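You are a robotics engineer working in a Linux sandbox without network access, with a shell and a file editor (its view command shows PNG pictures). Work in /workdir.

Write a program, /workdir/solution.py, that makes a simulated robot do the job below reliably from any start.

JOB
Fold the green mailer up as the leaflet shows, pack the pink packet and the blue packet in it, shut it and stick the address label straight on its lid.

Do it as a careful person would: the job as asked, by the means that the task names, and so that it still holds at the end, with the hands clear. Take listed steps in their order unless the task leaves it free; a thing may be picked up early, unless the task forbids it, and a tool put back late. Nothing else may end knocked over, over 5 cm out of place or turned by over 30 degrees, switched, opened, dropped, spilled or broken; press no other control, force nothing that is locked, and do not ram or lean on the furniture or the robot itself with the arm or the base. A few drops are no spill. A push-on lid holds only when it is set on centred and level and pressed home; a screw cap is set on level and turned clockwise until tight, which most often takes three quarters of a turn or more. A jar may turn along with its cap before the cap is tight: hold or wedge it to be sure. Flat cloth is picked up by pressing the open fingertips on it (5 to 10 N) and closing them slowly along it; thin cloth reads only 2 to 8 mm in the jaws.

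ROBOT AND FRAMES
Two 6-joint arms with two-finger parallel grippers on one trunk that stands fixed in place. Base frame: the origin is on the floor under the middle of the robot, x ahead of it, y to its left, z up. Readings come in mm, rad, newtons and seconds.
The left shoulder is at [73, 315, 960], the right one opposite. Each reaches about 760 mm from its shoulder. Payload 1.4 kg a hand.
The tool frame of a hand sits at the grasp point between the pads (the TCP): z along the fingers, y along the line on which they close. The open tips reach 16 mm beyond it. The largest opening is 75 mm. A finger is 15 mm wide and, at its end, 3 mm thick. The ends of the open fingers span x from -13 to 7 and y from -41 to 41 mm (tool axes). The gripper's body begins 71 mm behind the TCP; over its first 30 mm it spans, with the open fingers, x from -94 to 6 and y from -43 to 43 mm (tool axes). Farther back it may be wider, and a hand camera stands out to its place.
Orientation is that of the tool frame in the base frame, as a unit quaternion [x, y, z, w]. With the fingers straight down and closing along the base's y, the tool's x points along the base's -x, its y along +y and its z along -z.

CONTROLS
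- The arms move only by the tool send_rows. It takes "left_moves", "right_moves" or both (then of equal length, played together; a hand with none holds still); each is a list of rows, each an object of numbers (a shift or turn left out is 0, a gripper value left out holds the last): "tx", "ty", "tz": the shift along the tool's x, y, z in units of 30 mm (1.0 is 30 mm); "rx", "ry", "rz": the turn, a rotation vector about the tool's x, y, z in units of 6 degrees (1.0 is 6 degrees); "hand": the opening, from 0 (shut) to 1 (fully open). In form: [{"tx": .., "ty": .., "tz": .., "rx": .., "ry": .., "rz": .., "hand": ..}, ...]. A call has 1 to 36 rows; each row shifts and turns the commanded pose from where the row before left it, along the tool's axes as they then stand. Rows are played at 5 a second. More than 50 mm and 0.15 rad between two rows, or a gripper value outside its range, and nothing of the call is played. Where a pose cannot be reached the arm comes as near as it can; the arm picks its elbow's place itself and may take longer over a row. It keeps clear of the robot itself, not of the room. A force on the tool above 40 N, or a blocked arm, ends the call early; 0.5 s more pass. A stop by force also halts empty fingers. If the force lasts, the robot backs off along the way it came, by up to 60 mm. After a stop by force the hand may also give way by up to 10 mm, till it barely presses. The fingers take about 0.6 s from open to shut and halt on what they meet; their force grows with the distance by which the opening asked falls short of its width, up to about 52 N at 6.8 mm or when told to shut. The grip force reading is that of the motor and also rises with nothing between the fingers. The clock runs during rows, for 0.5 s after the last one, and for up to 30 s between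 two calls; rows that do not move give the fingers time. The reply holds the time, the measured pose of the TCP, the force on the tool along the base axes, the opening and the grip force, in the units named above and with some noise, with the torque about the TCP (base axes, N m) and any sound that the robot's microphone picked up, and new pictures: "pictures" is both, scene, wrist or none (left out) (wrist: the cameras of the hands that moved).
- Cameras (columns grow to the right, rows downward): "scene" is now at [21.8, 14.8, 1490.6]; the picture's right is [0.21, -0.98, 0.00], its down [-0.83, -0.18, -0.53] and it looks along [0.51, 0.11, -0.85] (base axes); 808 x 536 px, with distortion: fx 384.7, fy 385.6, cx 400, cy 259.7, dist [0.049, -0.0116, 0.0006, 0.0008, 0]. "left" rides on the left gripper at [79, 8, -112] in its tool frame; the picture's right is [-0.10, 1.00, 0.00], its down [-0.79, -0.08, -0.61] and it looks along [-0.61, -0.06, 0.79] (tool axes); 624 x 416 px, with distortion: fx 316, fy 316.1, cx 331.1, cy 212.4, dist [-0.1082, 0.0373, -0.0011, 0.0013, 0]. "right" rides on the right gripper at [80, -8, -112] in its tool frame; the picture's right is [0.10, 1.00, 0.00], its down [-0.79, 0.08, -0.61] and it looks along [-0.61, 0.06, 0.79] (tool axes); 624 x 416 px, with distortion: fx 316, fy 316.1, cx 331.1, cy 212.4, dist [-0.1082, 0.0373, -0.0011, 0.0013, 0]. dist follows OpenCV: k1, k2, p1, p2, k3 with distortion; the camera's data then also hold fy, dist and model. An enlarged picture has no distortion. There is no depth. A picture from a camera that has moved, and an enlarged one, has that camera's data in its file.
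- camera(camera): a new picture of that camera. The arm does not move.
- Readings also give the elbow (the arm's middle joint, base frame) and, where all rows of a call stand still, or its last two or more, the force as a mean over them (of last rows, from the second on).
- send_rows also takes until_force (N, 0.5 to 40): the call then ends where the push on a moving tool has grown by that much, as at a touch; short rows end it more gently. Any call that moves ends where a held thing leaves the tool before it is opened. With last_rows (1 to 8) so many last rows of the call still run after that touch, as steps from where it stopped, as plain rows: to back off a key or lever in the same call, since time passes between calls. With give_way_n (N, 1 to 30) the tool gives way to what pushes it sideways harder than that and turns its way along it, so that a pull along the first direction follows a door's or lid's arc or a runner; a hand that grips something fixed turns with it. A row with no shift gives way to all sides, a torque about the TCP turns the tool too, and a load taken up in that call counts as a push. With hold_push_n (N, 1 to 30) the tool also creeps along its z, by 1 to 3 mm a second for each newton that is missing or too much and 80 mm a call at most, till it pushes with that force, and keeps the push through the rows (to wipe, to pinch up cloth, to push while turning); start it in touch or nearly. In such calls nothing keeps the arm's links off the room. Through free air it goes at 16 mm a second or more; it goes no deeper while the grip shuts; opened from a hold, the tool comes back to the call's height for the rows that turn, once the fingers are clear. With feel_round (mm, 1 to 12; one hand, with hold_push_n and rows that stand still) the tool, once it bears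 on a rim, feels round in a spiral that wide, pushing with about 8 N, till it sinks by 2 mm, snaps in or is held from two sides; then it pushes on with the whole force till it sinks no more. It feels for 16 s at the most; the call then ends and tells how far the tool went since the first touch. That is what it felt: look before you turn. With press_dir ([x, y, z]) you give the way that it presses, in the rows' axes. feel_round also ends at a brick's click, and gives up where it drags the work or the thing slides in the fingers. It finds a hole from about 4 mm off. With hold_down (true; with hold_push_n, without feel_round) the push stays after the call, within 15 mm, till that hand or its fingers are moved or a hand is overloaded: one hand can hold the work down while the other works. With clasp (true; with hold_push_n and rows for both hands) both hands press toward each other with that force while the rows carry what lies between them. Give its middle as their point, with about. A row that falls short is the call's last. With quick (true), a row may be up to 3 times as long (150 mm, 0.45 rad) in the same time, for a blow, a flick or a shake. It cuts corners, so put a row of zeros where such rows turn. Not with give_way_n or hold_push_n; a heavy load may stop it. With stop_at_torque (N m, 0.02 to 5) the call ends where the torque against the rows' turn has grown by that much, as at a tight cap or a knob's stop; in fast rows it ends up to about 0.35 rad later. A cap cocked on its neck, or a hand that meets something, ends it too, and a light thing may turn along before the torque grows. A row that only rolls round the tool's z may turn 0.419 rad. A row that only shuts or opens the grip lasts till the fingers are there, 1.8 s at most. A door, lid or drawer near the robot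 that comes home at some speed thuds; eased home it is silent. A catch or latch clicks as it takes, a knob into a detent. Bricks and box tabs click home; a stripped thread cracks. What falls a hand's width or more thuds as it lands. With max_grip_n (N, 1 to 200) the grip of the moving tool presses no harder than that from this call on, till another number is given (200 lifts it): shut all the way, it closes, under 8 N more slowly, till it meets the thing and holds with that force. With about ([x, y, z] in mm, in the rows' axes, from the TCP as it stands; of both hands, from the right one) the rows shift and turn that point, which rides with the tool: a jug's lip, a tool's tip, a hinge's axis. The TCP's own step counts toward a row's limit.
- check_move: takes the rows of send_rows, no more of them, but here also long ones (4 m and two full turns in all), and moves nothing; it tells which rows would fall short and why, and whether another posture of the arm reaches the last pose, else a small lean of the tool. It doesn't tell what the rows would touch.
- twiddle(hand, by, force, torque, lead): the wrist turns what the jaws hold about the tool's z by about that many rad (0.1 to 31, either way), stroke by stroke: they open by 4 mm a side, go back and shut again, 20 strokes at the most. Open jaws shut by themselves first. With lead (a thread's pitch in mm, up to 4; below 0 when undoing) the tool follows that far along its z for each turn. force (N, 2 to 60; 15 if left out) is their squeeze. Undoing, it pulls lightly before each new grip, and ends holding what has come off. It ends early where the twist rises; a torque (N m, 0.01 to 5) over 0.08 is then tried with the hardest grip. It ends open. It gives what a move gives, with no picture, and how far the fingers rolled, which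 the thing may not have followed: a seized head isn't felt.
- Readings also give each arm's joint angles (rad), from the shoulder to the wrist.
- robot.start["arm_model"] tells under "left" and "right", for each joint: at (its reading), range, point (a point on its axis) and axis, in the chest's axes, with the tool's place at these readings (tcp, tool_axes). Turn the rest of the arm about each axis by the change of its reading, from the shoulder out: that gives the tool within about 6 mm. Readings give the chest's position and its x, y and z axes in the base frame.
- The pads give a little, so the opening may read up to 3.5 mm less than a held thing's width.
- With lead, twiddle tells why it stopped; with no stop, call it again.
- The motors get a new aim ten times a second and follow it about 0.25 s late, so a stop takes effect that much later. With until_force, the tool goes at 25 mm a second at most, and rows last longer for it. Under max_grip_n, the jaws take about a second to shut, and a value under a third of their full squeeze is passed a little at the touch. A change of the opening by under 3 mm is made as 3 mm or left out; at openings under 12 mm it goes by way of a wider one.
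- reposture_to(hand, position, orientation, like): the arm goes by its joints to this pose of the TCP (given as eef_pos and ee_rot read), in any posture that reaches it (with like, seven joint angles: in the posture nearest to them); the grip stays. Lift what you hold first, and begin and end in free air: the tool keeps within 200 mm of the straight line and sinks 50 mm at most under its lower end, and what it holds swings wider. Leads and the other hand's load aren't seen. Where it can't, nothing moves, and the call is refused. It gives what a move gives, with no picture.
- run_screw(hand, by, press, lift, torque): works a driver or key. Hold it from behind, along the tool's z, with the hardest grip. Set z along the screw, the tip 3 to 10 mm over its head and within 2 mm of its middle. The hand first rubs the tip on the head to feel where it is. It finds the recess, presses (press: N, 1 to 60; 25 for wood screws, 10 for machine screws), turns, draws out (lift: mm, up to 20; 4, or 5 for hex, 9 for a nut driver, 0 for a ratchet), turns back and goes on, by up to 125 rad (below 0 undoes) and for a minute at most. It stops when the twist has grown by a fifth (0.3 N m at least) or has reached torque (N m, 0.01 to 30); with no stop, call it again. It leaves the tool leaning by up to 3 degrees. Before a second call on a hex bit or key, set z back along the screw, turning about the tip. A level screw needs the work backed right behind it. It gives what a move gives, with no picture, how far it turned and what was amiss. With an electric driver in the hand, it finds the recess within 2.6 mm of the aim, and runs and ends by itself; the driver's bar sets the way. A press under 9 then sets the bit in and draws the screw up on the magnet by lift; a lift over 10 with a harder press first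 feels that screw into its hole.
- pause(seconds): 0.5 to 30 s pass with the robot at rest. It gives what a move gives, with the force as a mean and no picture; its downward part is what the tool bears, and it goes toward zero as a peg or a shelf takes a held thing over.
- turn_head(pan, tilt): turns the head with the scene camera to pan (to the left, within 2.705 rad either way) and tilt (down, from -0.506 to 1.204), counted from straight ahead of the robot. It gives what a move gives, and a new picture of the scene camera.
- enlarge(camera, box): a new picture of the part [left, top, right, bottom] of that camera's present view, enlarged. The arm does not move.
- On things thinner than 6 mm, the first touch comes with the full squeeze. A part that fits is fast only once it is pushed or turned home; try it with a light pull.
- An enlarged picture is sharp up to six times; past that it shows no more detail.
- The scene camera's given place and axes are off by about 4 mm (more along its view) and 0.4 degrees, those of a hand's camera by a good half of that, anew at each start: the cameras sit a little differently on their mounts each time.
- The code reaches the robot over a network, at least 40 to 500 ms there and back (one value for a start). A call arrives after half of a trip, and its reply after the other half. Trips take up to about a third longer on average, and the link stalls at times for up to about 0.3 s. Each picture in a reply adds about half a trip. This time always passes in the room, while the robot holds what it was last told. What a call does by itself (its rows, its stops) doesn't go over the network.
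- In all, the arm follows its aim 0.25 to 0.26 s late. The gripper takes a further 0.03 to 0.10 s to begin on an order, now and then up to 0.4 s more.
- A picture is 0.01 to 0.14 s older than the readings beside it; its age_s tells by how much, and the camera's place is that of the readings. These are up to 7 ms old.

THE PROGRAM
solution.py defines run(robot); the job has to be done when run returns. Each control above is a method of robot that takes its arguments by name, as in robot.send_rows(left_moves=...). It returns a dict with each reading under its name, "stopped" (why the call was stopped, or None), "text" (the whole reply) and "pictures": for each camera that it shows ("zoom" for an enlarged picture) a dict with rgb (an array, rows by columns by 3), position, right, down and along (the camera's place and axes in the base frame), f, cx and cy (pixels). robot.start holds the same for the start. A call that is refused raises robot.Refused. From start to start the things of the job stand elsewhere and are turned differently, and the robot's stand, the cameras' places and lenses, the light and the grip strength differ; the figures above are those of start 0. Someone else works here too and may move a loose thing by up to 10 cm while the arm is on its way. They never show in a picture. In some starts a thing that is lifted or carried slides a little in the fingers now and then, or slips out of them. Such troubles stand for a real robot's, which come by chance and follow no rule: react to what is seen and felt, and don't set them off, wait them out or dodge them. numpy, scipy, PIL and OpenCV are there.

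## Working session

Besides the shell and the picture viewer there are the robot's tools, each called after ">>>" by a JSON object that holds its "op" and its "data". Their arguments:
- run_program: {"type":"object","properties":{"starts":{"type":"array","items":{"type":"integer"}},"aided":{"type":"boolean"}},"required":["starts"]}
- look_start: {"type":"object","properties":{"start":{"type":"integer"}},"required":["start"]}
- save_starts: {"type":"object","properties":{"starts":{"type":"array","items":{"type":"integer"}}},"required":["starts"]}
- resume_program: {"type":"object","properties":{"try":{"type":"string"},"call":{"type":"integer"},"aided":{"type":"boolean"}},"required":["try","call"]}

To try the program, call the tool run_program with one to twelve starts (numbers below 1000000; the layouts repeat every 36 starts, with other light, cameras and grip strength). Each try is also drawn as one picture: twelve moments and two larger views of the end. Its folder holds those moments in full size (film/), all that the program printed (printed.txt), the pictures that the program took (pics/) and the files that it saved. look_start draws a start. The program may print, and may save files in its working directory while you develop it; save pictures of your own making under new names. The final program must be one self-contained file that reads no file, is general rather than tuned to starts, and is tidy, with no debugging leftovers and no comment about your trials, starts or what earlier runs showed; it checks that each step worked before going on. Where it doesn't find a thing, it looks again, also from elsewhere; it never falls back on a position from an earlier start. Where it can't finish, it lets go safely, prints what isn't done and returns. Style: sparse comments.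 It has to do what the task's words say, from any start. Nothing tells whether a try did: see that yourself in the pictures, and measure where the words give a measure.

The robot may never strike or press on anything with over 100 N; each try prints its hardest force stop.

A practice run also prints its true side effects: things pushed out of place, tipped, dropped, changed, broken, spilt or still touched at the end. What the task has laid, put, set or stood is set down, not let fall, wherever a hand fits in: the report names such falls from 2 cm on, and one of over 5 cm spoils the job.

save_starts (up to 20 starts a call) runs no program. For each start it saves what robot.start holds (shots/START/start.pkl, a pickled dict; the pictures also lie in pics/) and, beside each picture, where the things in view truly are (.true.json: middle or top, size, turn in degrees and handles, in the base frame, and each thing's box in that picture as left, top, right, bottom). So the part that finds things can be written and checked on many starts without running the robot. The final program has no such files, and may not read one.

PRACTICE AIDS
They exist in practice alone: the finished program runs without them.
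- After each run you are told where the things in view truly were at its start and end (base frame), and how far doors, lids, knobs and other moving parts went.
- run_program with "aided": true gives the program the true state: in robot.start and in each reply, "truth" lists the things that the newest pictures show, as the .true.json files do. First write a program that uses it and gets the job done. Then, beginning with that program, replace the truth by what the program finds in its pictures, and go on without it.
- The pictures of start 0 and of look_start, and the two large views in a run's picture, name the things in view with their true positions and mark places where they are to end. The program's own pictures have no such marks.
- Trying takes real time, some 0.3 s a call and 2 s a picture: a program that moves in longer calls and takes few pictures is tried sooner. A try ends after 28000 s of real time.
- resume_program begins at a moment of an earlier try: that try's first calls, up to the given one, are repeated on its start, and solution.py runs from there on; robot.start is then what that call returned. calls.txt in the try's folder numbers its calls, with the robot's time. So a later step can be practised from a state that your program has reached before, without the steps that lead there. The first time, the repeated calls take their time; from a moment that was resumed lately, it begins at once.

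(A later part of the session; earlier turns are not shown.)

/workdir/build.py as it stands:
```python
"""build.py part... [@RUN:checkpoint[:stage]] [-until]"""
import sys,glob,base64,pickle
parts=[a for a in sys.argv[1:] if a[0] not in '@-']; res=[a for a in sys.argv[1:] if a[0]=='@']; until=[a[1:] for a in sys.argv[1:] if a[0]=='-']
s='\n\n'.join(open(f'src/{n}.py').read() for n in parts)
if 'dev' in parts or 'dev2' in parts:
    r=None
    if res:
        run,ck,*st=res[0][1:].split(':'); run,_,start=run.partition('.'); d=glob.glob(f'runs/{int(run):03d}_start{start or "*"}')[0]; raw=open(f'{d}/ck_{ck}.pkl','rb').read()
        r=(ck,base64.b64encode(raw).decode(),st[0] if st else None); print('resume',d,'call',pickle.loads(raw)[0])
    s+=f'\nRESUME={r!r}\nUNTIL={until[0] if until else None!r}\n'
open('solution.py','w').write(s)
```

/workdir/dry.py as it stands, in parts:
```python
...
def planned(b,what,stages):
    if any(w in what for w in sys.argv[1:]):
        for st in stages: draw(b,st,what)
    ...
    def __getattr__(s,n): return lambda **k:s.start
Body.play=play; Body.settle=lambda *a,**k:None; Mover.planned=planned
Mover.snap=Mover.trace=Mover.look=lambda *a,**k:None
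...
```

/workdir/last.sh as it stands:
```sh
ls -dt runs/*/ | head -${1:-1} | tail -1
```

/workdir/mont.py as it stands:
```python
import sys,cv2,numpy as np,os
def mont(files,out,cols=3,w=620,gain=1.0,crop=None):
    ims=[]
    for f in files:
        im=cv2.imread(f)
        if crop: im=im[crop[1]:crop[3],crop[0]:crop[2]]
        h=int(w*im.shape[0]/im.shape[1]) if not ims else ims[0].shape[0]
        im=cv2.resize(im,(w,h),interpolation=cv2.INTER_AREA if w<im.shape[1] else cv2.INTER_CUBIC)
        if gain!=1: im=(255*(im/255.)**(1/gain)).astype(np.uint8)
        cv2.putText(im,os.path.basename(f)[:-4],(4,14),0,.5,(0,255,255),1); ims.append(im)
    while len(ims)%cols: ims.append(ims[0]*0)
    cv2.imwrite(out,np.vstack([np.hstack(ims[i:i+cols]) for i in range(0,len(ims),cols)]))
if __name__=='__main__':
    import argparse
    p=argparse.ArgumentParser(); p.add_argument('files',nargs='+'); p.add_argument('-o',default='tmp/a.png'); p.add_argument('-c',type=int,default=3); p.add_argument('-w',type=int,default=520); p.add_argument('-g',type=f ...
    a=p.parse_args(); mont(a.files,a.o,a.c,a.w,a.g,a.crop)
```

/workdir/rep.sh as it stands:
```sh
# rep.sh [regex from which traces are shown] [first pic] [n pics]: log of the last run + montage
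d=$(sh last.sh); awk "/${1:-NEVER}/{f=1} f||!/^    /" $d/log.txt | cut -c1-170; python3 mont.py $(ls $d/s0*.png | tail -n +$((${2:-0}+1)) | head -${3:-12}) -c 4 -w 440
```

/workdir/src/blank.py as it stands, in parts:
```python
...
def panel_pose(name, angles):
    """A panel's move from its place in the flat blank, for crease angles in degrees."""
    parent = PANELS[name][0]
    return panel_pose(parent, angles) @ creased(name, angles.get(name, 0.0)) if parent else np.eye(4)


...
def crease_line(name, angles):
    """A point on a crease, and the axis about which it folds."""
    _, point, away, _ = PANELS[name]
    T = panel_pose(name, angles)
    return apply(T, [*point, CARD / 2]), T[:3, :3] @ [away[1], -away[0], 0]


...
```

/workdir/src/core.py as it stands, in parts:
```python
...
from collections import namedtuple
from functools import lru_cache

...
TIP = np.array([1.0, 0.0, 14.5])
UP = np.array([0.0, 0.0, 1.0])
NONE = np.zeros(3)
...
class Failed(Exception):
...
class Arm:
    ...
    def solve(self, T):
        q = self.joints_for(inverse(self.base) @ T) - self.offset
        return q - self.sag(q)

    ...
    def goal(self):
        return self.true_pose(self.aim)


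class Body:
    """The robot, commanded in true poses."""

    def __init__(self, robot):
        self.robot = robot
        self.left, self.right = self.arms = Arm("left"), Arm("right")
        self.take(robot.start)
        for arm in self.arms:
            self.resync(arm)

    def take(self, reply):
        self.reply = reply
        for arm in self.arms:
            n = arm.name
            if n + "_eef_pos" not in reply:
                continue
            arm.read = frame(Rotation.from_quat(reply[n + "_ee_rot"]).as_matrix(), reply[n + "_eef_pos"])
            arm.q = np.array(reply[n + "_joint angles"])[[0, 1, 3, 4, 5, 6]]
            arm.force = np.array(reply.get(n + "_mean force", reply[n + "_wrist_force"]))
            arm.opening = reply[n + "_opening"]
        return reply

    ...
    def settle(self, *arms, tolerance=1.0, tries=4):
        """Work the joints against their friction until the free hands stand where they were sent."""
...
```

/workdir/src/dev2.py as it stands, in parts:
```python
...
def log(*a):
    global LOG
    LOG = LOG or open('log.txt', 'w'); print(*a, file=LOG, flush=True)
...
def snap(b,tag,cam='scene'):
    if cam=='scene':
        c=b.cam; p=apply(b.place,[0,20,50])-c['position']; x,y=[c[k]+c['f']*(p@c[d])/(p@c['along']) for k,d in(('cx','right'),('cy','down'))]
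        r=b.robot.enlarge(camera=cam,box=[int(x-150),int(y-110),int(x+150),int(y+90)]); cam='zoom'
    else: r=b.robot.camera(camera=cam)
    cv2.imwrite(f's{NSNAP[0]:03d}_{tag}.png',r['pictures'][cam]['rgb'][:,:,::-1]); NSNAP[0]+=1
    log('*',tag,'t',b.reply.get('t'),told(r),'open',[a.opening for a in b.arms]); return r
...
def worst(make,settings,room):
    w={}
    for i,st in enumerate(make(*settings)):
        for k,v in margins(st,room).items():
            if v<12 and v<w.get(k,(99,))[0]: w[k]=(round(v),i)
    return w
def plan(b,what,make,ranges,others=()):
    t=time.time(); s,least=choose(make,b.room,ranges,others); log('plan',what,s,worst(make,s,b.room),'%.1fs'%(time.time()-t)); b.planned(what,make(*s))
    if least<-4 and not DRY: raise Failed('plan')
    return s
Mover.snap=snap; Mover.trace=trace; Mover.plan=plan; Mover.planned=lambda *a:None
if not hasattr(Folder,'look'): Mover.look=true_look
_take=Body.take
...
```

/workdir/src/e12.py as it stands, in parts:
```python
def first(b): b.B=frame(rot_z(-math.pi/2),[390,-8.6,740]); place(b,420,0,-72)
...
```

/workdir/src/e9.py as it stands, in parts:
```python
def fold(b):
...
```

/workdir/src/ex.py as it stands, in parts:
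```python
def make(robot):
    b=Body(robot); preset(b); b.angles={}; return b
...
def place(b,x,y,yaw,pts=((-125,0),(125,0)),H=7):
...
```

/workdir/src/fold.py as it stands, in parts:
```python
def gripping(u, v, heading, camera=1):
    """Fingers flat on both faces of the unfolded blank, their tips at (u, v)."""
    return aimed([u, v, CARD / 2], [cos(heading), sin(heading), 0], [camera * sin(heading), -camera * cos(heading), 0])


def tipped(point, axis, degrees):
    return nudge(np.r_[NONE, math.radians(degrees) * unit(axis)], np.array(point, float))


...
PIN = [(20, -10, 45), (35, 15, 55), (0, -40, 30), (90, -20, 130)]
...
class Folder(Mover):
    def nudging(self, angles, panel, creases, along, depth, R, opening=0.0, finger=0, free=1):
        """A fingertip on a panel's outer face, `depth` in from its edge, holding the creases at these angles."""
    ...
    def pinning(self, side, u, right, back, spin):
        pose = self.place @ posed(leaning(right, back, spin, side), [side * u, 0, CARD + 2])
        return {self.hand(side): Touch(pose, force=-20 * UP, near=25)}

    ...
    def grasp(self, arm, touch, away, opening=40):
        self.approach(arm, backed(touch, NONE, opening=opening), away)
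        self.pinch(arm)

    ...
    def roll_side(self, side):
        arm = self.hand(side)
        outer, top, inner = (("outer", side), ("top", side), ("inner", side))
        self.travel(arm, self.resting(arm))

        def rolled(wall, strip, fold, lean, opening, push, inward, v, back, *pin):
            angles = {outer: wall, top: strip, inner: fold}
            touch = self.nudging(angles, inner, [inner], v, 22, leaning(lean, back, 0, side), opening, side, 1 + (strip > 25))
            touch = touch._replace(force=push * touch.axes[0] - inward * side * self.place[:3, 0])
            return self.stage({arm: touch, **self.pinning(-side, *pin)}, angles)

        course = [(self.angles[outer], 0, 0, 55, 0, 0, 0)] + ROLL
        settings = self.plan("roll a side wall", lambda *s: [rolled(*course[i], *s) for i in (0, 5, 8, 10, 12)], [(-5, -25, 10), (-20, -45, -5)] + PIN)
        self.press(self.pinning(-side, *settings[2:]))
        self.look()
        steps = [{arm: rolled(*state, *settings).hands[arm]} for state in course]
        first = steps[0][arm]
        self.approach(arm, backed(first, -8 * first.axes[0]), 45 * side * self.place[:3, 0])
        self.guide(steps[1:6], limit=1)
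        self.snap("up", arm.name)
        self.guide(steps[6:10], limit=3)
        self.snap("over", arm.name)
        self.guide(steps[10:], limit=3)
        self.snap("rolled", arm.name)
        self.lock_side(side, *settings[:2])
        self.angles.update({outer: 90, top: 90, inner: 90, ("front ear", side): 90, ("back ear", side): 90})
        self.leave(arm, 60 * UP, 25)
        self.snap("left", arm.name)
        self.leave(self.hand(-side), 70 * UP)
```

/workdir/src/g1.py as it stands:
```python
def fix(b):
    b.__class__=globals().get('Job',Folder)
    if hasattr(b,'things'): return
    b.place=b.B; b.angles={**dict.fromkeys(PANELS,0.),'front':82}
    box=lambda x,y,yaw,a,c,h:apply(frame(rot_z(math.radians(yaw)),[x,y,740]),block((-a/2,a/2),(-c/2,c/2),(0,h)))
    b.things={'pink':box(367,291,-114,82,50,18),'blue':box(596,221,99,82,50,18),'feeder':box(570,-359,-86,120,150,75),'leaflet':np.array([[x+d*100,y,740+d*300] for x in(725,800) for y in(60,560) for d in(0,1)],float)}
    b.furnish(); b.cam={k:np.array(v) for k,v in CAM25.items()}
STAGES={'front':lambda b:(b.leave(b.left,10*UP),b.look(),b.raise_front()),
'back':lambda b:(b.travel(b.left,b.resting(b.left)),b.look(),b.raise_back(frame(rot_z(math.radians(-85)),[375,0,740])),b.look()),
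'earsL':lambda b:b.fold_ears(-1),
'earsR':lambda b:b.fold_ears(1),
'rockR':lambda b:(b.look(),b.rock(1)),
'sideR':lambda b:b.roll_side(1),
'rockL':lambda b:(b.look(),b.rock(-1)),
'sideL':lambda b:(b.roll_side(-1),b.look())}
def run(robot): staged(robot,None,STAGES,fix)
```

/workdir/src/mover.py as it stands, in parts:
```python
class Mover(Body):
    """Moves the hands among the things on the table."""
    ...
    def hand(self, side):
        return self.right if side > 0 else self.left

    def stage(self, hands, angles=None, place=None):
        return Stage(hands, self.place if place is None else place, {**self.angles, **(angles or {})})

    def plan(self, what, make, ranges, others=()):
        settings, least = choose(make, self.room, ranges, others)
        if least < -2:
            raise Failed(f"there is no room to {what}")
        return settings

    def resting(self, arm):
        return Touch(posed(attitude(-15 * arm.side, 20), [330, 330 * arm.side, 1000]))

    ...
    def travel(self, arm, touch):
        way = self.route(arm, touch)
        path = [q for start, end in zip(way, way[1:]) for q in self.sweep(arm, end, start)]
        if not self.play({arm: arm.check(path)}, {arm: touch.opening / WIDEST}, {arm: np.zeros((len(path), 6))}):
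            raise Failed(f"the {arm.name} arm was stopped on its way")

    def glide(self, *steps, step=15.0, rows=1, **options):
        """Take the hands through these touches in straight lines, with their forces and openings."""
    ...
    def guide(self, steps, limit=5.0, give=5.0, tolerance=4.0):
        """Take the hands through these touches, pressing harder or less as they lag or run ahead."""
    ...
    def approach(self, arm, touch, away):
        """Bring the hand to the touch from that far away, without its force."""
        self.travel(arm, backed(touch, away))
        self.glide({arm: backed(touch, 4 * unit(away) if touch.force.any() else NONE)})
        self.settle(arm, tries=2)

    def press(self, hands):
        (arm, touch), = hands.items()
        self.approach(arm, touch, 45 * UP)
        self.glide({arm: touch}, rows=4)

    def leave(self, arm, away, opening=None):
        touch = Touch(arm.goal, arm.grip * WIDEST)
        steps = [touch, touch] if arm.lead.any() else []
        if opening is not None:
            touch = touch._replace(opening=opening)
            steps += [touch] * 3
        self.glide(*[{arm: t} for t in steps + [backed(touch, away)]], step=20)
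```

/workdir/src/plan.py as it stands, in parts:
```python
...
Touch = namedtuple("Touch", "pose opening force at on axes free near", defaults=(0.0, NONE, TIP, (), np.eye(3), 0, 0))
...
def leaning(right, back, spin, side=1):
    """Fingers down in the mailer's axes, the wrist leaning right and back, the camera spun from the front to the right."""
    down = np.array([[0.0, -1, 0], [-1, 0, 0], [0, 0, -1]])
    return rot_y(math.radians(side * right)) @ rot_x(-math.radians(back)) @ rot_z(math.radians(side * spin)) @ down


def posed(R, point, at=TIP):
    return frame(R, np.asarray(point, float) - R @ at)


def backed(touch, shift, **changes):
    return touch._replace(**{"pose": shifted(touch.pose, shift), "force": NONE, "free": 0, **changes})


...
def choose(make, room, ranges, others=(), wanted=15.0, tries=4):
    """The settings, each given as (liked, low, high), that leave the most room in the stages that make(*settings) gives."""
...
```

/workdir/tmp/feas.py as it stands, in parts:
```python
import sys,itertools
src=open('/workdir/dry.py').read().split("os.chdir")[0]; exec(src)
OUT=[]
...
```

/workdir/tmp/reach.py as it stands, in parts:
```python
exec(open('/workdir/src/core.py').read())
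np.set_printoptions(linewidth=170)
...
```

```bash
cd /workdir && cat >> src/fold.py <<'EOF'

    def lock_side(self, side, v, back):
        """Squeeze the rolled flap into a double wall, ease its tabs over the floor and press them into their slots."""
        arm = self.hand(side)

        def squeezing(lean, lift):
            return {arm: Touch(self.place @ posed(leaning(lean, back, 0, side), [side * 90, v, 26], TIP - [0, side * 4.5, 0]), 0, lift * UP)}

        def over(u, height, opening=0, push=0):
            return {arm: Touch(self.place @ posed(leaning(0, back, 0, side), [side * u, v, height]), opening, -push * UP)}

        self.clicks = 0
        self.glide(squeezing(0, -1), rows=6)
        for lean in (16, 22, 28):
            self.glide(squeezing(lean, 4), squeezing(0, -1), rows=5)
            if arm.opening < 11:
                break
        self.snap("squeezed", arm.name)
        if not 6 < arm.opening < 12:
            raise Failed("a side wall does not close")
        self.glide(squeezing(0, 0), over(85, 26, 22), over(85, 78, 22), over(82.5, 78), over(82.5, 72), rows=3)
        self.settle(arm)
        self.glide(over(82.5, 68, 0, 8), over(82.5, 68, 0, 19), rows=4)
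        self.glide(over(82.5, 70), over(82.5, 125), rows=3)
        if not self.clicks:
            raise Failed("the tabs of a side wall did not click")
EOF
python3 - <<'EOF'
import re
s=open('/workdir/src/fold.py').read()
s=s.replace('''        self.leave(arm, 60 * UP, 25)
        self.snap("left", arm.name)
''','''        self.snap("left", arm.name)
''')
open('/workdir/src/fold.py','w').write(s)
s=open('/workdir/src/core.py').read()
s=s.replace('''        self.reply = reply
        for arm in self.arms:
            n = arm.name''','''        self.reply = reply
        self.clicks += str(reply.get("heard")).count("click")
        for arm in self.arms:
            n = arm.name''').replace('''    """The robot, commanded in true poses."""
''','''    """The robot, commanded in true poses."""

    clicks = 0
''')
open('/workdir/src/core.py','w').write(s)
EOF
python3 build.py core blank shape plan mover fold dev2 cal25 g1 @52:sideR
```

```text
resume runs/052_start25 call 250
```

>>> {"op": "resume_program", "data": {"try": "runs/052_start25", "call": 250, "aided": true}}

```text
start 25: the program ran to its end; ended at 585 s after 101 calls; force stops 0; side effects: none; picture: runs/055_start25/film.png
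truly, at the start (base frame, mm): green mailer middle [390.0, -9.0, 742.0], turned -90.0 degrees; pink packet middle [367.0, 291.0, 749.0], turned -114.0 degrees; green mailer inside top [394.0, -9.0, 743.0], turned -90.0 degrees; blue packet middle [596.0, 221.0, 749.0], turned 99.0 degrees; address label middle [543.0, -362.0, 815.0], turned -86.0 degrees; green mailer right front ear middle [301.0, -120.0, 742.0], turned to -0.0 degrees (shut 90.0, open 0.0); green mailer right outer wall middle [390.0, -129.0, 742.0], turned to 0.0 degrees (shut 90.0, open 0.0); green mailer right wall top middle [390.0, -163.0, 742.0], turned to -0.0 degrees (shut 90.0, open 0.0); green mailer right inner wall middle [390.0, -198.0, 742.0], turned to -0.0 degrees (shut 90.0, open 0.0); green mailer front wall middle [300.0, -9.0, 742.0], turned to -0.0 degrees (shut 90.0, open 0.0); green mailer left front ear middle [301.0, 102.0, 742.0], turned to 0.0 degrees (shut 90.0, open 0.0); green mailer right back ear middle [479.0, -120.0, 742.0], turned to -0.0 degrees (shut 90.0, open 0.0); green mailer left wall top middle [390.0, 146.0, 742.0], turned to -0.0 degrees (shut 90.0, open 0.0); green mailer left outer wall middle [390.0, 111.0, 742.0], turned to 0.0 degrees (shut 90.0, open 0.0); green mailer left inner wall middle [390.0, 181.0, 742.0], turned to -0.0 degrees (shut 90.0, open 0.0); green mailer back wall middle [481.0, -8.0, 742.0], turned to -0.1 degrees (shut 90.0, open 0.0)
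truly, at the end (base frame, mm): green mailer middle [379.0, 0.0, 741.0], turned -83.0 degrees; pink packet middle [367.0, 291.0, 749.0], turned -114.0 degrees; green mailer inside top [383.0, 0.0, 743.0], turned -83.0 degrees; blue packet middle [595.0, 222.0, 749.0], turned 98.0 degrees; green mailer right wall top middle [390.0, -85.0, 804.0], turned to 92.9 degrees (shut 90.0, open 0.0); green mailer right inner wall middle [389.0, -81.0, 773.0], turned to 86.4 degrees (shut 90.0, open 0.0); green mailer left wall top middle [369.0, 84.0, 805.0], turned to 89.7 degrees (shut 90.0, open 0.0); green mailer right outer wall middle [390.0, -88.0, 773.0], turned to 89.6 degrees (shut 90.0, open 0.0); green mailer right front ear middle [357.0, -89.0, 772.0], turned to 89.5 degrees (shut 90.0, open 0.0); green mailer front wall middle [321.0, -7.0, 773.0], turned to 89.6 degrees (shut 90.0, open 0.0); green mailer back wall middle [438.0, 7.0, 773.0], turned to 89.2 degrees (shut 90.0, open 0.0); green mailer lid middle [467.0, 11.0, 854.0], turned to -29.2 degrees (shut 90.0, open 0.0); green mailer left lid wing middle [456.0, 110.0, 855.0], turned to -0.7 degrees (shut 90.0, open 0.0); green mailer left inner wall middle [370.0, 81.0, 774.0], turned to 89.7 degrees (shut 90.0, open 0.0); green mailer left outer wall middle [369.0, 88.0, 773.0], turned to 89.6 degrees (shut 90.0, open 0.0); green mailer left front ear middle [336.0, 80.0, 772.0], turned to 89.5 degrees (shut 90.0, open 0.0)
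truly, parts that move: green mailer right front ear turns from 90 (shut) to 0 (open) degrees: -0 at the start, -0 to 90.1 on the way, 89.5 at the end; green mailer right outer wall turns from 90 (shut) to 0 (open) degrees: 0 at the start, 0 to 90.4 on the way, 89.6 at the end; green mailer right wall top turns from 90 (shut) to 0 (open) degrees: -0 at the start, -0 to 95.9 on the way, 92.9 at the end; green mailer right inner wall turns from 90 (shut) to 0 (open) degrees: -0 at the start, -0 to 105.4 on the way, 86.4 at the end; green mailer front wall turns from 90 (shut) to 0 (open) degrees: -0 at the start, -0 to 90.4 on the way, 89.6 at the end; green mailer left front ear turns from 90 (shut) to 0 (open) degrees: 0 at the start, 0 to 90 on the way, 89.5 at the end; green mailer right back ear turns from 90 (shut) to 0 (open) degrees: -0 at the start, -0 to 97.3 on the way, 89.5 at the end; green mailer left wall top turns from 90 (shut) to 0 (open) degrees: -0 at the start, -0 to 89.7 on the way, 89.7 at the end
```

```bash
cd /workdir && sh rep.sh
```

```text
plan roll a side wall [ -5.5 -20.7  19.7  35.5   2.8  89.5] {'right fingers': (11, 0), 'hands': (11, 4)} 0.5s
* look t 456.6 green [376, 2, 741] -83 tilt 0 Lbe=84 Lfe=85 Rbe=84 Rfe=84 Ro=24 back=82 front=90 lid=-29 open [0.0, 0.0]
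* up t 471.6 green [377, 2, 741] -83 tilt 0 Lbe=84 Lfe=85 Rbe=90 Rfe=90 Ri=9 Ro=90 Rt=10 back=82 front=88 open [0.0, 69.7]
* over t 480.2 green [377, 2, 741] -83 tilt 0 Lbe=84 Lfe=85 Rbe=92 Rfe=89 Ri=9 Ro=87 Rt=86 back=83 front=88 open [0.0, 66.9]
* rolled t 485.3 green [377, 2, 741] -83 tilt 0 Lbe=84 Lfe=85 Rbe=90 Rfe=89 Ri=49 Ro=89 Rt=96 back=85 front=88 open [0.0, 37.8]
* squeezed t 490.7 green [377, 2, 741] -84 tilt 0 Lbe=84 Lfe=85 Rbe=90 Rfe=90 Ri=105 Ro=90 Rt=75 back=86 front=88 open [0.0, 8.7]
!! 498.8 heard: click, click
* left t 500.9 green [377, 2, 741] -84 tilt 0 Lbe=84 Lfe=85 Rbe=90 Rfe=90 Ri=86 Ro=90 Rt=93 back=88 front=88 open [0.0, 0.0]
== ck rockL call 292 t 503.3 real 106
* look t 503.3 green [377, 1, 741] -84 tilt 0 Lbe=84 Lfe=85 Rbe=90 Rfe=90 Ri=86 Ro=90 Rt=93 back=88 front=88 lid=-29 open [0.0, 0.0]
plan tip the box [ 4.4 -6.3] {} 0.0s
* rocked t 514.9 green [373, 39, 814] -84 tilt 55 Lbe=86 Lfe=86 Lo=55 Rbe=90 Rfe=90 Ri=86 Ro=90 Rt=93 back=88 front=88 open [2.2, 0.0]
== ck sideL call 301 t 520.0 real 132
plan roll a side wall [ -8.6 -12.   22.5  31.2   4.1  88.7] {'left fingers': (10, 0), 'hands': (7, 4)} 1.4s
* look t 533.1 green [379, -1, 741] -84 tilt 0 Lbe=84 Lfe=84 Lo=24 Rbe=90 Rfe=90 Ri=86 Ro=90 Rt=93 back=88 front=90 lid=-29 open [0.0, 0.0]
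* up t 545.0 green [379, -1, 741] -84 tilt 0 Lbe=90 Lfe=90 Li=9 Lo=90 Lt=11 Rfe=90 Ri=86 Ro=90 Rt=93 back=88 front=90 open [69.7, 0.0]
* over t 554.1 green [379, -1, 741] -84 tilt 0 Lbe=89 Lfe=89 Li=9 Lo=84 Lt=89 Rfe=90 Ri=86 Ro=90 Rt=93 back=88 front=90 open [66.9, 0.0]
* rolled t 564.3 green [379, -1, 741] -84 tilt 0 Lbe=89 Lfe=89 Li=65 Lo=88 Lt=83 Rfe=90 Ri=86 Ro=90 Rt=93 back=88 front=90 open [38.4, 0.0]
!! 569.7 heard: click, click
* squeezed t 569.7 green [379, 0, 741] -83 tilt 0 Lbe=90 Lfe=90 Li=100 Lo=90 Lt=80 Rfe=90 Ri=86 Ro=90 Rt=93 back=88 front=90 open [8.7, 0.0]
* left t 582.0 green [379, 0, 741] -83 tilt 0 Lfe=90 Li=90 Lo=90 Lt=90 Rfe=90 Ri=86 Ro=90 Rt=93 back=89 front=90 open [0.0, 0.0]
* look t 584.5 green [379, 0, 741] -83 tilt 0 Li=90 Lo=90 Lt=90 Rfe=90 Ri=86 Ro=90 Rt=93 back=89 front=90 lid=-29 open [0.0, 0.0]
== ck end call 351 t 584.5 real 240
```

View /workdir/tmp/a.png

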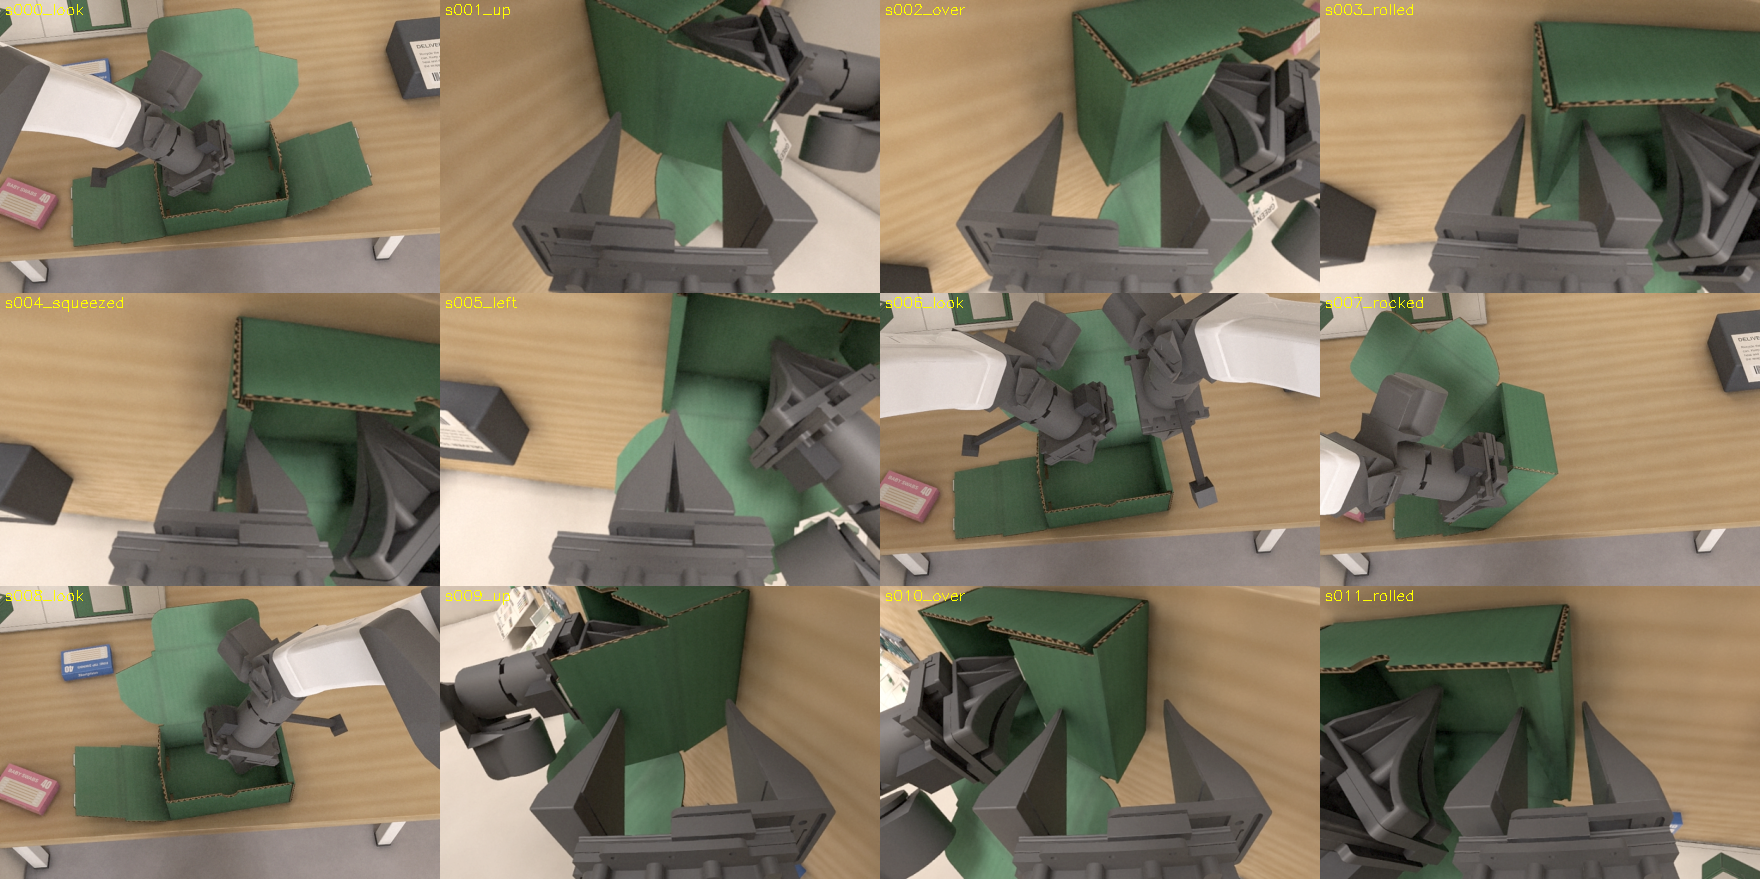

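```bash
cd /workdir
python3 - <<'EOF'
s=open('/workdir/src/mover.py').read()
s=s.replace('''    def plan(self, what, make, ranges, others=()):
        settings, least = choose(make, self.room, ranges, others)
        if least < -2:
            raise Failed(f"there is no room to {what}")
        return settings
''','''    def plan(self, what, make, ranges, others=(), ways=((),)):
        """The best of the ways, each a tuple of first arguments for make, followed by its settings."""
        found = []
        for way in ways:
            settings, least = choose(partial(make, *way), self.room, ranges, others)
            found.append((least, [*way, *settings]))
            if least > 8:
                break
        least, settings = max(found, key=lambda f: f[0])
        self.planned(what, make, settings)
        if least < -4:
            raise Failed(f"there is no room to {what}")
        return settings
''')
open('/workdir/src/mover.py','w').write(s)
s=open('/workdir/src/core.py').read()
s=s.replace('from functools import lru_cache','from functools import lru_cache, partial')
open('/workdir/src/core.py','w').write(s)
s=open('/workdir/src/dev2.py').read()
a=s.index('def plan(b'); c=s.index("if not hasattr(Folder,'look')")
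s=s[:a]+'''def planned(b,what,make,s): log('plan',what,np.array(s),worst(make,s,b.room)); b.drawn(what,make(*s))
Mover.snap=snap; Mover.trace=trace; Mover.planned=planned; Mover.drawn=lambda *a:None
'''+s[c:]
open('/workdir/src/dev2.py','w').write(s)
s=open('/workdir/dry.py').read()
s=s.replace('Mover.planned=planned','Mover.drawn=planned')
open('/workdir/dry.py','w').write(s)
EOF
cat > src/lid.py <<'EOF'
class Closer(Folder):
    def crease(self, flap, side, holder):
        """Take a flap of the lid by its faces and twist it about its crease."""
        arm, lid = self.hand(side), self.angles["lid"]

        def twisted(share, camera, u, v, slant, swing):
            angles = {**self.angles, flap: 102 * share, "lid": lid + swing * share}
            pose = self.place @ panel_pose(flap, angles) @ gripping(side * u, v, 90 + side * (90 + slant), side * camera)
            return self.stage({arm: Touch(pose, on=(flap,)), **holder}, angles)

        def clear(stage, opening):
            touch = stage.hands[arm]
            return [stage._replace(hands={arm: backed(touch, -k * touch.pose[:3, 2], opening=opening), **holder}) for k in (0, 50)]

        def stages(*settings):
            return clear(twisted(0, *settings), 48) + clear(twisted(0.55, *settings), 24) + [twisted(1, *settings)]

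        spot = [(42, 25, 48), (268, 260, 276), (25, 5, 70)] if flap == "tuck" else [(103, 97, 108), (190, 170, 200), (30, -10, 70)]
        settings = self.plan("crease a flap of the lid", stages, spot + [(0, -8, 20)], ways=[(1,), (-1,)])
        flat = twisted(0, *settings).hands[arm]
        self.grasp(arm, flat, -50 * flat.pose[:3, 2], 48)
        self.glide(*[{arm: twisted(share, *settings).hands[arm]} for share in np.linspace(0.1, 1, 10)])
        self.snap("twisted")
        self.robot.pause(seconds=3)
        self.glide(*[{arm: twisted(share, *settings).hands[arm]} for share in (0.85, 0.7, 0.55)])
        self.angles[flap] = 55
        self.leave(arm, -50 * arm.goal[:3, 2], 24)

    def crease_flaps(self, side, flaps):
        self.travel(self.hand(side), self.resting(self.hand(side)))
        holder = self.pinning(-side, *self.plan("hold the base", lambda *s: [self.stage(self.pinning(-side, *s))], PIN))
        self.press(holder)
        self.look()
        for flap in flaps:
            self.crease(flap, side, holder)
        self.leave(self.hand(-side), 70 * UP)

    def insert_wings(self):
        """Squeeze the wings between the two hands and swing the lid down until they are inside the box."""
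        lid, rest = self.angles["lid"], min(self.angles["wing", 1], self.angles["wing", -1])

        def squeezed(angle, wing, right, back, spin):
            angles = {"lid": angle, ("wing", 1): wing, ("wing", -1): wing}
            hands = {}
            for side in (1, -1):
                touch = self.nudging(angles, ("wing", side), [("wing", side)], 200, 20, leaning(right, back, spin, side), free=3)
                hands[self.hand(side)] = touch._replace(force=touch.force - UP * np.interp(wing, [70, 100], [0, 1.8]))
            net = sum(touch.force for touch in hands.values()) * [0.5, 0.5, 0]
            return self.stage({arm: touch._replace(force=touch.force - net) for arm, touch in hands.items()}, angles)

        settings = self.plan("bring the wings in", lambda *s: [squeezed(*state, *s) for state in ((lid, rest), (lid, 102), (52, 102))],
                             [(60, 40, 80), (-10, -40, 30), (60, -90, 130)])
        for arm, touch in squeezed(lid, rest, *settings).hands.items():
            self.approach(arm, backed(touch, -10 * touch.axes[0]), -40 * arm.side * self.place[:3, 0])
        self.snap("beside")
        self.guide([squeezed(lid, wing, *settings).hands for wing in np.linspace(rest, 102, 5)], limit=2.5)
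        self.snap("squeezed")
        steps = [squeezed(angle, 102, *settings).hands for angle in np.linspace(lid, 52, 10)[1:]]
        self.guide(steps[:5], limit=2.5)
        self.snap("half")
        self.guide(steps[5:], limit=2.5)
        self.snap("in")
        self.angles.update({"lid": 50, ("wing", 1): 89, ("wing", -1): 89})
        self.glide(*[{arm: backed(touch, -k * arm.side * self.place[:3, 0]) for arm, touch in steps[-1].items()} for k in (12, 50)], rows=4)

    def insert_tuck(self):
        """Bend the tuck under and lower it behind the front wall, with the left hand as a stop behind the box."""
        left, right = self.arms
        lid, rest = self.angles["lid"], self.angles["tuck"]

        def tucked(angle, tuck, u, lean, back, spin, *stop):
            angles = {"lid": angle, "tuck": tuck}
            touch = self.nudging(angles, "tuck", ["tuck", "lid"], u, 27, leaning(lean, back, spin), free=2)
            touch = touch._replace(force=touch.force - UP * np.interp(angle - lid, [0, 5], [0, 2.5]))
            push = touch.force @ self.place[:3, 1]
            held = Touch(self.place @ posed(leaning(*stop, -1), [u, 63, 38]), 0, -0.8 * push * self.place[:3, 1], near=20)
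            return self.stage({right: touch, left: held}, angles)

        course = [(lid, tuck) for tuck in np.linspace(rest, 114, 6)] + [(angle, 114) for angle in np.linspace(lid, 68, 5)[1:]]
        settings = self.plan("bring the tuck in", lambda *s: [tucked(*course[i], *s) for i in (0, 5, 9)],
                             [(0, -25, 25), (35, 0, 70), (-45, -75, -20), (30, -90, 130), (40, 20, 70), (25, 0, 50), (0, -90, 130)])
        steps = [tucked(*state, *settings).hands for state in course]
        self.approach(left, steps[0][left], 20 * self.place[:3, 1] + 20 * UP)
        self.approach(right, backed(steps[0][right], -10 * steps[0][right].axes[0]), -30 * steps[0][right].axes[0])
        self.snap("beside", "right")
        self.guide(steps[:6], limit=4)
        self.snap("bent", "right")
        self.guide(steps[6:], limit=4)
        self.snap("lowered", "right")
        self.angles.update({"lid": 67, "tuck": 103})
        self.glide(*[{arm: backed(touch, k * arm.side * self.place[:3, 1]) for arm, touch in steps[-1].items()} for k in (10, 25)], rows=4)
        self.snap("free", "right")
        self.leave(left, 60 * UP)

    def press_lid(self):
        arm, lid = self.right, self.angles["lid"]

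        def pressed(angle, *lean):
            touch = self.nudging({"lid": angle}, "lid", ["lid"], 0, 22, leaning(*lean))
            return self.stage({arm: touch._replace(force=-5 * UP)}, {"lid": angle, "tuck": np.interp(angle, [67, 90], [103, 90])})

        settings = self.plan("press the lid", lambda *s: [pressed(angle, *s) for angle in (lid, 90)], [(10, 0, 40), (0, -30, 20), (0, -60, 90)])
        steps = [pressed(angle, *settings).hands for angle in np.linspace(lid, 89, 5)]
        self.approach(arm, backed(steps[0][arm], 10 * UP), 30 * UP)
        self.guide(steps[1:], limit=8)
        self.glide({arm: steps[-1][arm]._replace(force=-15 * UP)}, rows=4)
        self.snap("pressed")
        self.robot.pause(seconds=10)
        self.angles.update({"lid": 90, "tuck": 90})
        self.leave(arm, 60 * UP)
EOF
python3 - <<'EOF'
s=open('/workdir/src/g1.py').read()
s=s.replace("globals().get('Job',Folder)","Closer")
s=s.replace("""b.roll_side(-1),b.look())}""","""b.roll_side(-1),b.look()),
'creaseL':lambda b:b.crease_flaps(-1,[('wing',-1)]),
'creaseR':lambda b:b.crease_flaps(1,['tuck',('wing',1)]),
'wings':lambda b:(b.travel(b.left,b.resting(b.left)),b.look(),b.insert_wings()),
'tuck':lambda b:(b.look(),b.insert_tuck()),
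'shut':lambda b:(b.look(),b.press_lid(),b.look(),b.robot.pause(seconds=10),b.look())}""")
open('/workdir/src/g1.py','w').write(s)
EOF
python3 build.py core blank shape plan mover fold lid dev2 cal25 g1 @55:end:creaseL && python3 dry.py crease
```

```text
resume runs/055_start25 call 351
plan hold the base [20. 35.  0. 90.] {'right card': (10, 0)}
plan crease a flap of the lid [ -1.   99.6 178.8  24.4  -6.6] {'right card': (10, 0), 'left joints': (8, 1)}
== creaseR 26 s
plan hold the base [18.5 34.2 -3.5 90.9] {'left card': (11, 0)}
plan crease a flap of the lid [ -1.   25.  260.    6.3   5.2] {'right joints': (-12, 1), 'left card': (9, 4), 'right fingers': (9, 4)}Traceback (most recent call last):
  File "/workdir/dry.py", line 41, in <module>
    try: G['run'](Fake())
         ~~~~~~~~^^^^^^^^
  File "/workdir/solution.py", line 1222, in run
    def run(robot): staged(robot,None,STAGES,fix)
                    ~~~~~~^^^^^^^^^^^^^^^^^^^^^^^
  File "/workdir/solution.py", line 1188, in staged
    try: stages[n](b)
         ~~~~~~~~~^^^
  File "/workdir/solution.py", line 1218, in <lambda>
    'creaseR':lambda b:b.crease_flaps(1,['tuck',('wing',1)]),
                       ~~~~~~~~~~~~~~^^^^^^^^^^^^^^^^^^^^^^^
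  File "/workdir/solution.py", line 1041, in crease_flaps
    self.crease(flap, side, holder)
    ~~~~~~~~~~~^^^^^^^^^^^^^^^^^^^^
  File "/workdir/solution.py", line 1025, in crease
    settings = self.plan("crease a flap of the lid", stages, spot + [(0, -8, 20)], ways=[(1,), (-1,)])
  File "/workdir/solution.py", line 635, in plan
    raise Failed(f"there is no room to {what}")
sol.Failed: there is no room to crease a flap of the lid
```

```bash
cd /workdir && python3 - <<'EOF'
s=open('/workdir/src/dev2.py').read()
s=s.replace('''def planned(b,what,make,s): log('plan',what,np.array(s),worst(make,s,b.room)); b.drawn(what,make(*s))''','''def planned(b,what,make,s):
    w=worst(make,s,b.room); log('plan',what,np.array(s),w); b.drawn(what,make(*s))
    for a in b.arms:
        m,i=w.get(a.name+' joints',(9,0))
        if m<3: log('   joints',a.name,np.round(a.solve(make(*s)[i].hands[a].pose),2).tolist())''')
open('/workdir/src/dev2.py','w').write(s)
s=open('/workdir/src/lid.py').read()
a=s.index("        def twisted("); c=s.index("        self.snap(\"twisted\")")
s=s[:a]+'''        def twisted(share, camera, u, v, slant, swing, ahead):
            angles = {**self.angles, flap: 102 * share, "lid": lid + swing * share}
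            pose = panel_pose(flap, angles) @ gripping(side * u, v, 90 + side * (90 + slant), side * camera)
            pose = tipped(pose[:3, 3], crease_line(flap, angles)[1], max(0, ahead - 102 * share)) @ pose
            return self.stage({arm: Touch(self.place @ pose, on=(flap,)), **holder}, angles)

        def clear(stage, opening):
            touch = stage.hands[arm]
            return [stage._replace(hands={arm: backed(touch, -k * touch.pose[:3, 2], opening=opening), **holder}) for k in (0, 45)]

        def stages(*settings):
            return clear(twisted(0, *settings), 60) + clear(twisted(0.55, *settings), 24) + [twisted(1, *settings)]

        spot = [(30, 0, 48), (268, 260, 276), (60, 5, 90)] if flap == "tuck" else [(103, 97, 108), (190, 170, 200), (30, -10, 70)]
        settings = self.plan("crease a flap of the lid", stages, spot + [(0, -8, 20), (0, 0, 35)], ways=[(-1,), (1,)])
        flat = twisted(0, *settings).hands[arm]
        self.grasp(arm, flat, -45 * flat.pose[:3, 2], 60)
        self.glide(*[{arm: twisted(share, *settings).hands[arm]} for share in np.linspace(0.1, 1, 10)])
'''+s[c:]
s=s.replace("-50 * arm.goal[:3, 2], 24","-45 * arm.goal[:3, 2], 24")
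open('/workdir/src/lid.py','w').write(s)
EOF
python3 build.py core blank shape plan mover fold lid dev2 cal25 g1 @55:end:creaseL && python3 dry.py crease 2>&1 | grep -v '^  [ F]*[~F]'
```

```text
resume runs/055_start25 call 351
plan hold the base [20. 35.  0. 90.] {'right card': (10, 0)}
plan crease a flap of the lid [ -1.  102.9 190.   28.2  -0.7   4.4] {'right card': (10, 0)}
== creaseR 26 s
plan hold the base [18.5 34.2 -3.5 90.9] {'left card': (11, 0)}
plan crease a flap of the lid [ -1.   20.7 266.1  24.7  -1.6  24. ] {'left card': (11, 0)}
plan crease a flap of the lid [ -1.  108.  194.   14.5  -7.8  21.9] {'left card': (11, 0), 'right fingers': (11, 4), 'hands': (9, 4)}
== wings 70 s
plan bring the wings in [ 65.3 -17.5  59.7] {'right fingers': (9, 2), 'left fingers': (9, 2)}
== tuck 101 s
plan bring the tuck in [ 16.   12.  -28.7  29.9  36.5  29.1 -88.6] {'left fingers': (6, 0), 'left joints': (11, 2)}
Traceback (most recent call last):
sol.Failed: the left arm does not reach (joints [0.34, 1.46, 0.43, 1.58, 0.84, 1.76])
```

```bash
cd /workdir && python3 - <<'EOF'
s=open('/workdir/src/lid.py').read()
s=s.replace('''        settings = self.plan("bring the tuck in", lambda *s: [tucked(*course[i], *s) for i in (0, 5, 9)],
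                             [(0, -25, 25), (35, 0, 70), (-45, -75, -20), (30, -90, 130), (40, 20, 70), (25, 0, 50), (0, -90, 130)])
''','''        settings = self.plan("bring the tuck in", stages, [(0, -25, 25), (35, 0, 70), (-45, -75, -20), (30, -90, 130), (55, 20, 75), (25, 0, 50), (60, -90, 130)])
''')
s=s.replace('''        course = [(lid, tuck) for tuck''','''        def stages(*settings):
            first, *later = (tucked(*course[i], *settings) for i in (0, 5, 9))
            return [first._replace(hands={left: backed(first.hands[left], behind)}), first, *later]

        behind = 15 * self.place[:3, 1] + 20 * UP
        course = [(lid, tuck) for tuck''')
s=s.replace("self.approach(left, steps[0][left], 20 * self.place[:3, 1] + 20 * UP)","self.approach(left, steps[0][left], behind)")
s=s.replace('''        self.glide(*[{arm: backed(touch, k * arm.side * self.place[:3, 1]) for arm, touch in steps[-1].items()} for k in (10, 25)], rows=4)
        self.snap("free", "right")
        self.leave(left, 60 * UP)
''','''        self.glide({left: backed(steps[-1][left], NONE), right: backed(steps[-1][right], -12 * self.place[:3, 1])}, rows=4)
        self.snap("free", "right")
        self.leave(right, 30 * UP - 20 * self.place[:3, 1])
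        self.leave(left, behind)
        self.travel(left, self.resting(left))
''')
open('/workdir/src/lid.py','w').write(s)
EOF
python3 build.py core blank shape plan mover fold lid dev2 cal25 g1 @55:end:creaseL && python3 dry.py bring 2>&1 | grep -v '^  [ F]*[~F]'
```

```text
resume runs/055_start25 call 351
plan hold the base [20. 35.  0. 90.] {'right card': (10, 0)}
plan crease a flap of the lid [ -1.  102.9 190.   28.2  -0.7   4.4] {'right card': (10, 0)}
== creaseR 26 s
plan hold the base [18.5 34.2 -3.5 90.9] {'left card': (11, 0)}
plan crease a flap of the lid [ -1.   20.7 266.1  24.7  -1.6  24. ] {'left card': (11, 0)}
plan crease a flap of the lid [ -1.  108.  194.   14.5  -7.8  21.9] {'left card': (11, 0), 'right fingers': (11, 4), 'hands': (9, 4)}
== wings 70 s
plan bring the wings in [ 65.3 -17.5  59.7] {'right fingers': (9, 2), 'left fingers': (9, 2)}
== tuck 101 s
plan bring the tuck in [  8.1  34.7 -40.3  49.3  52.4  27.4  84.6] {'left joints': (8, 0), 'left table': (11, 3), 'left fingers': (8, 3)}
== shut 134 s
plan press the lid [10.  0. -0.] {}
== end 148 s
```

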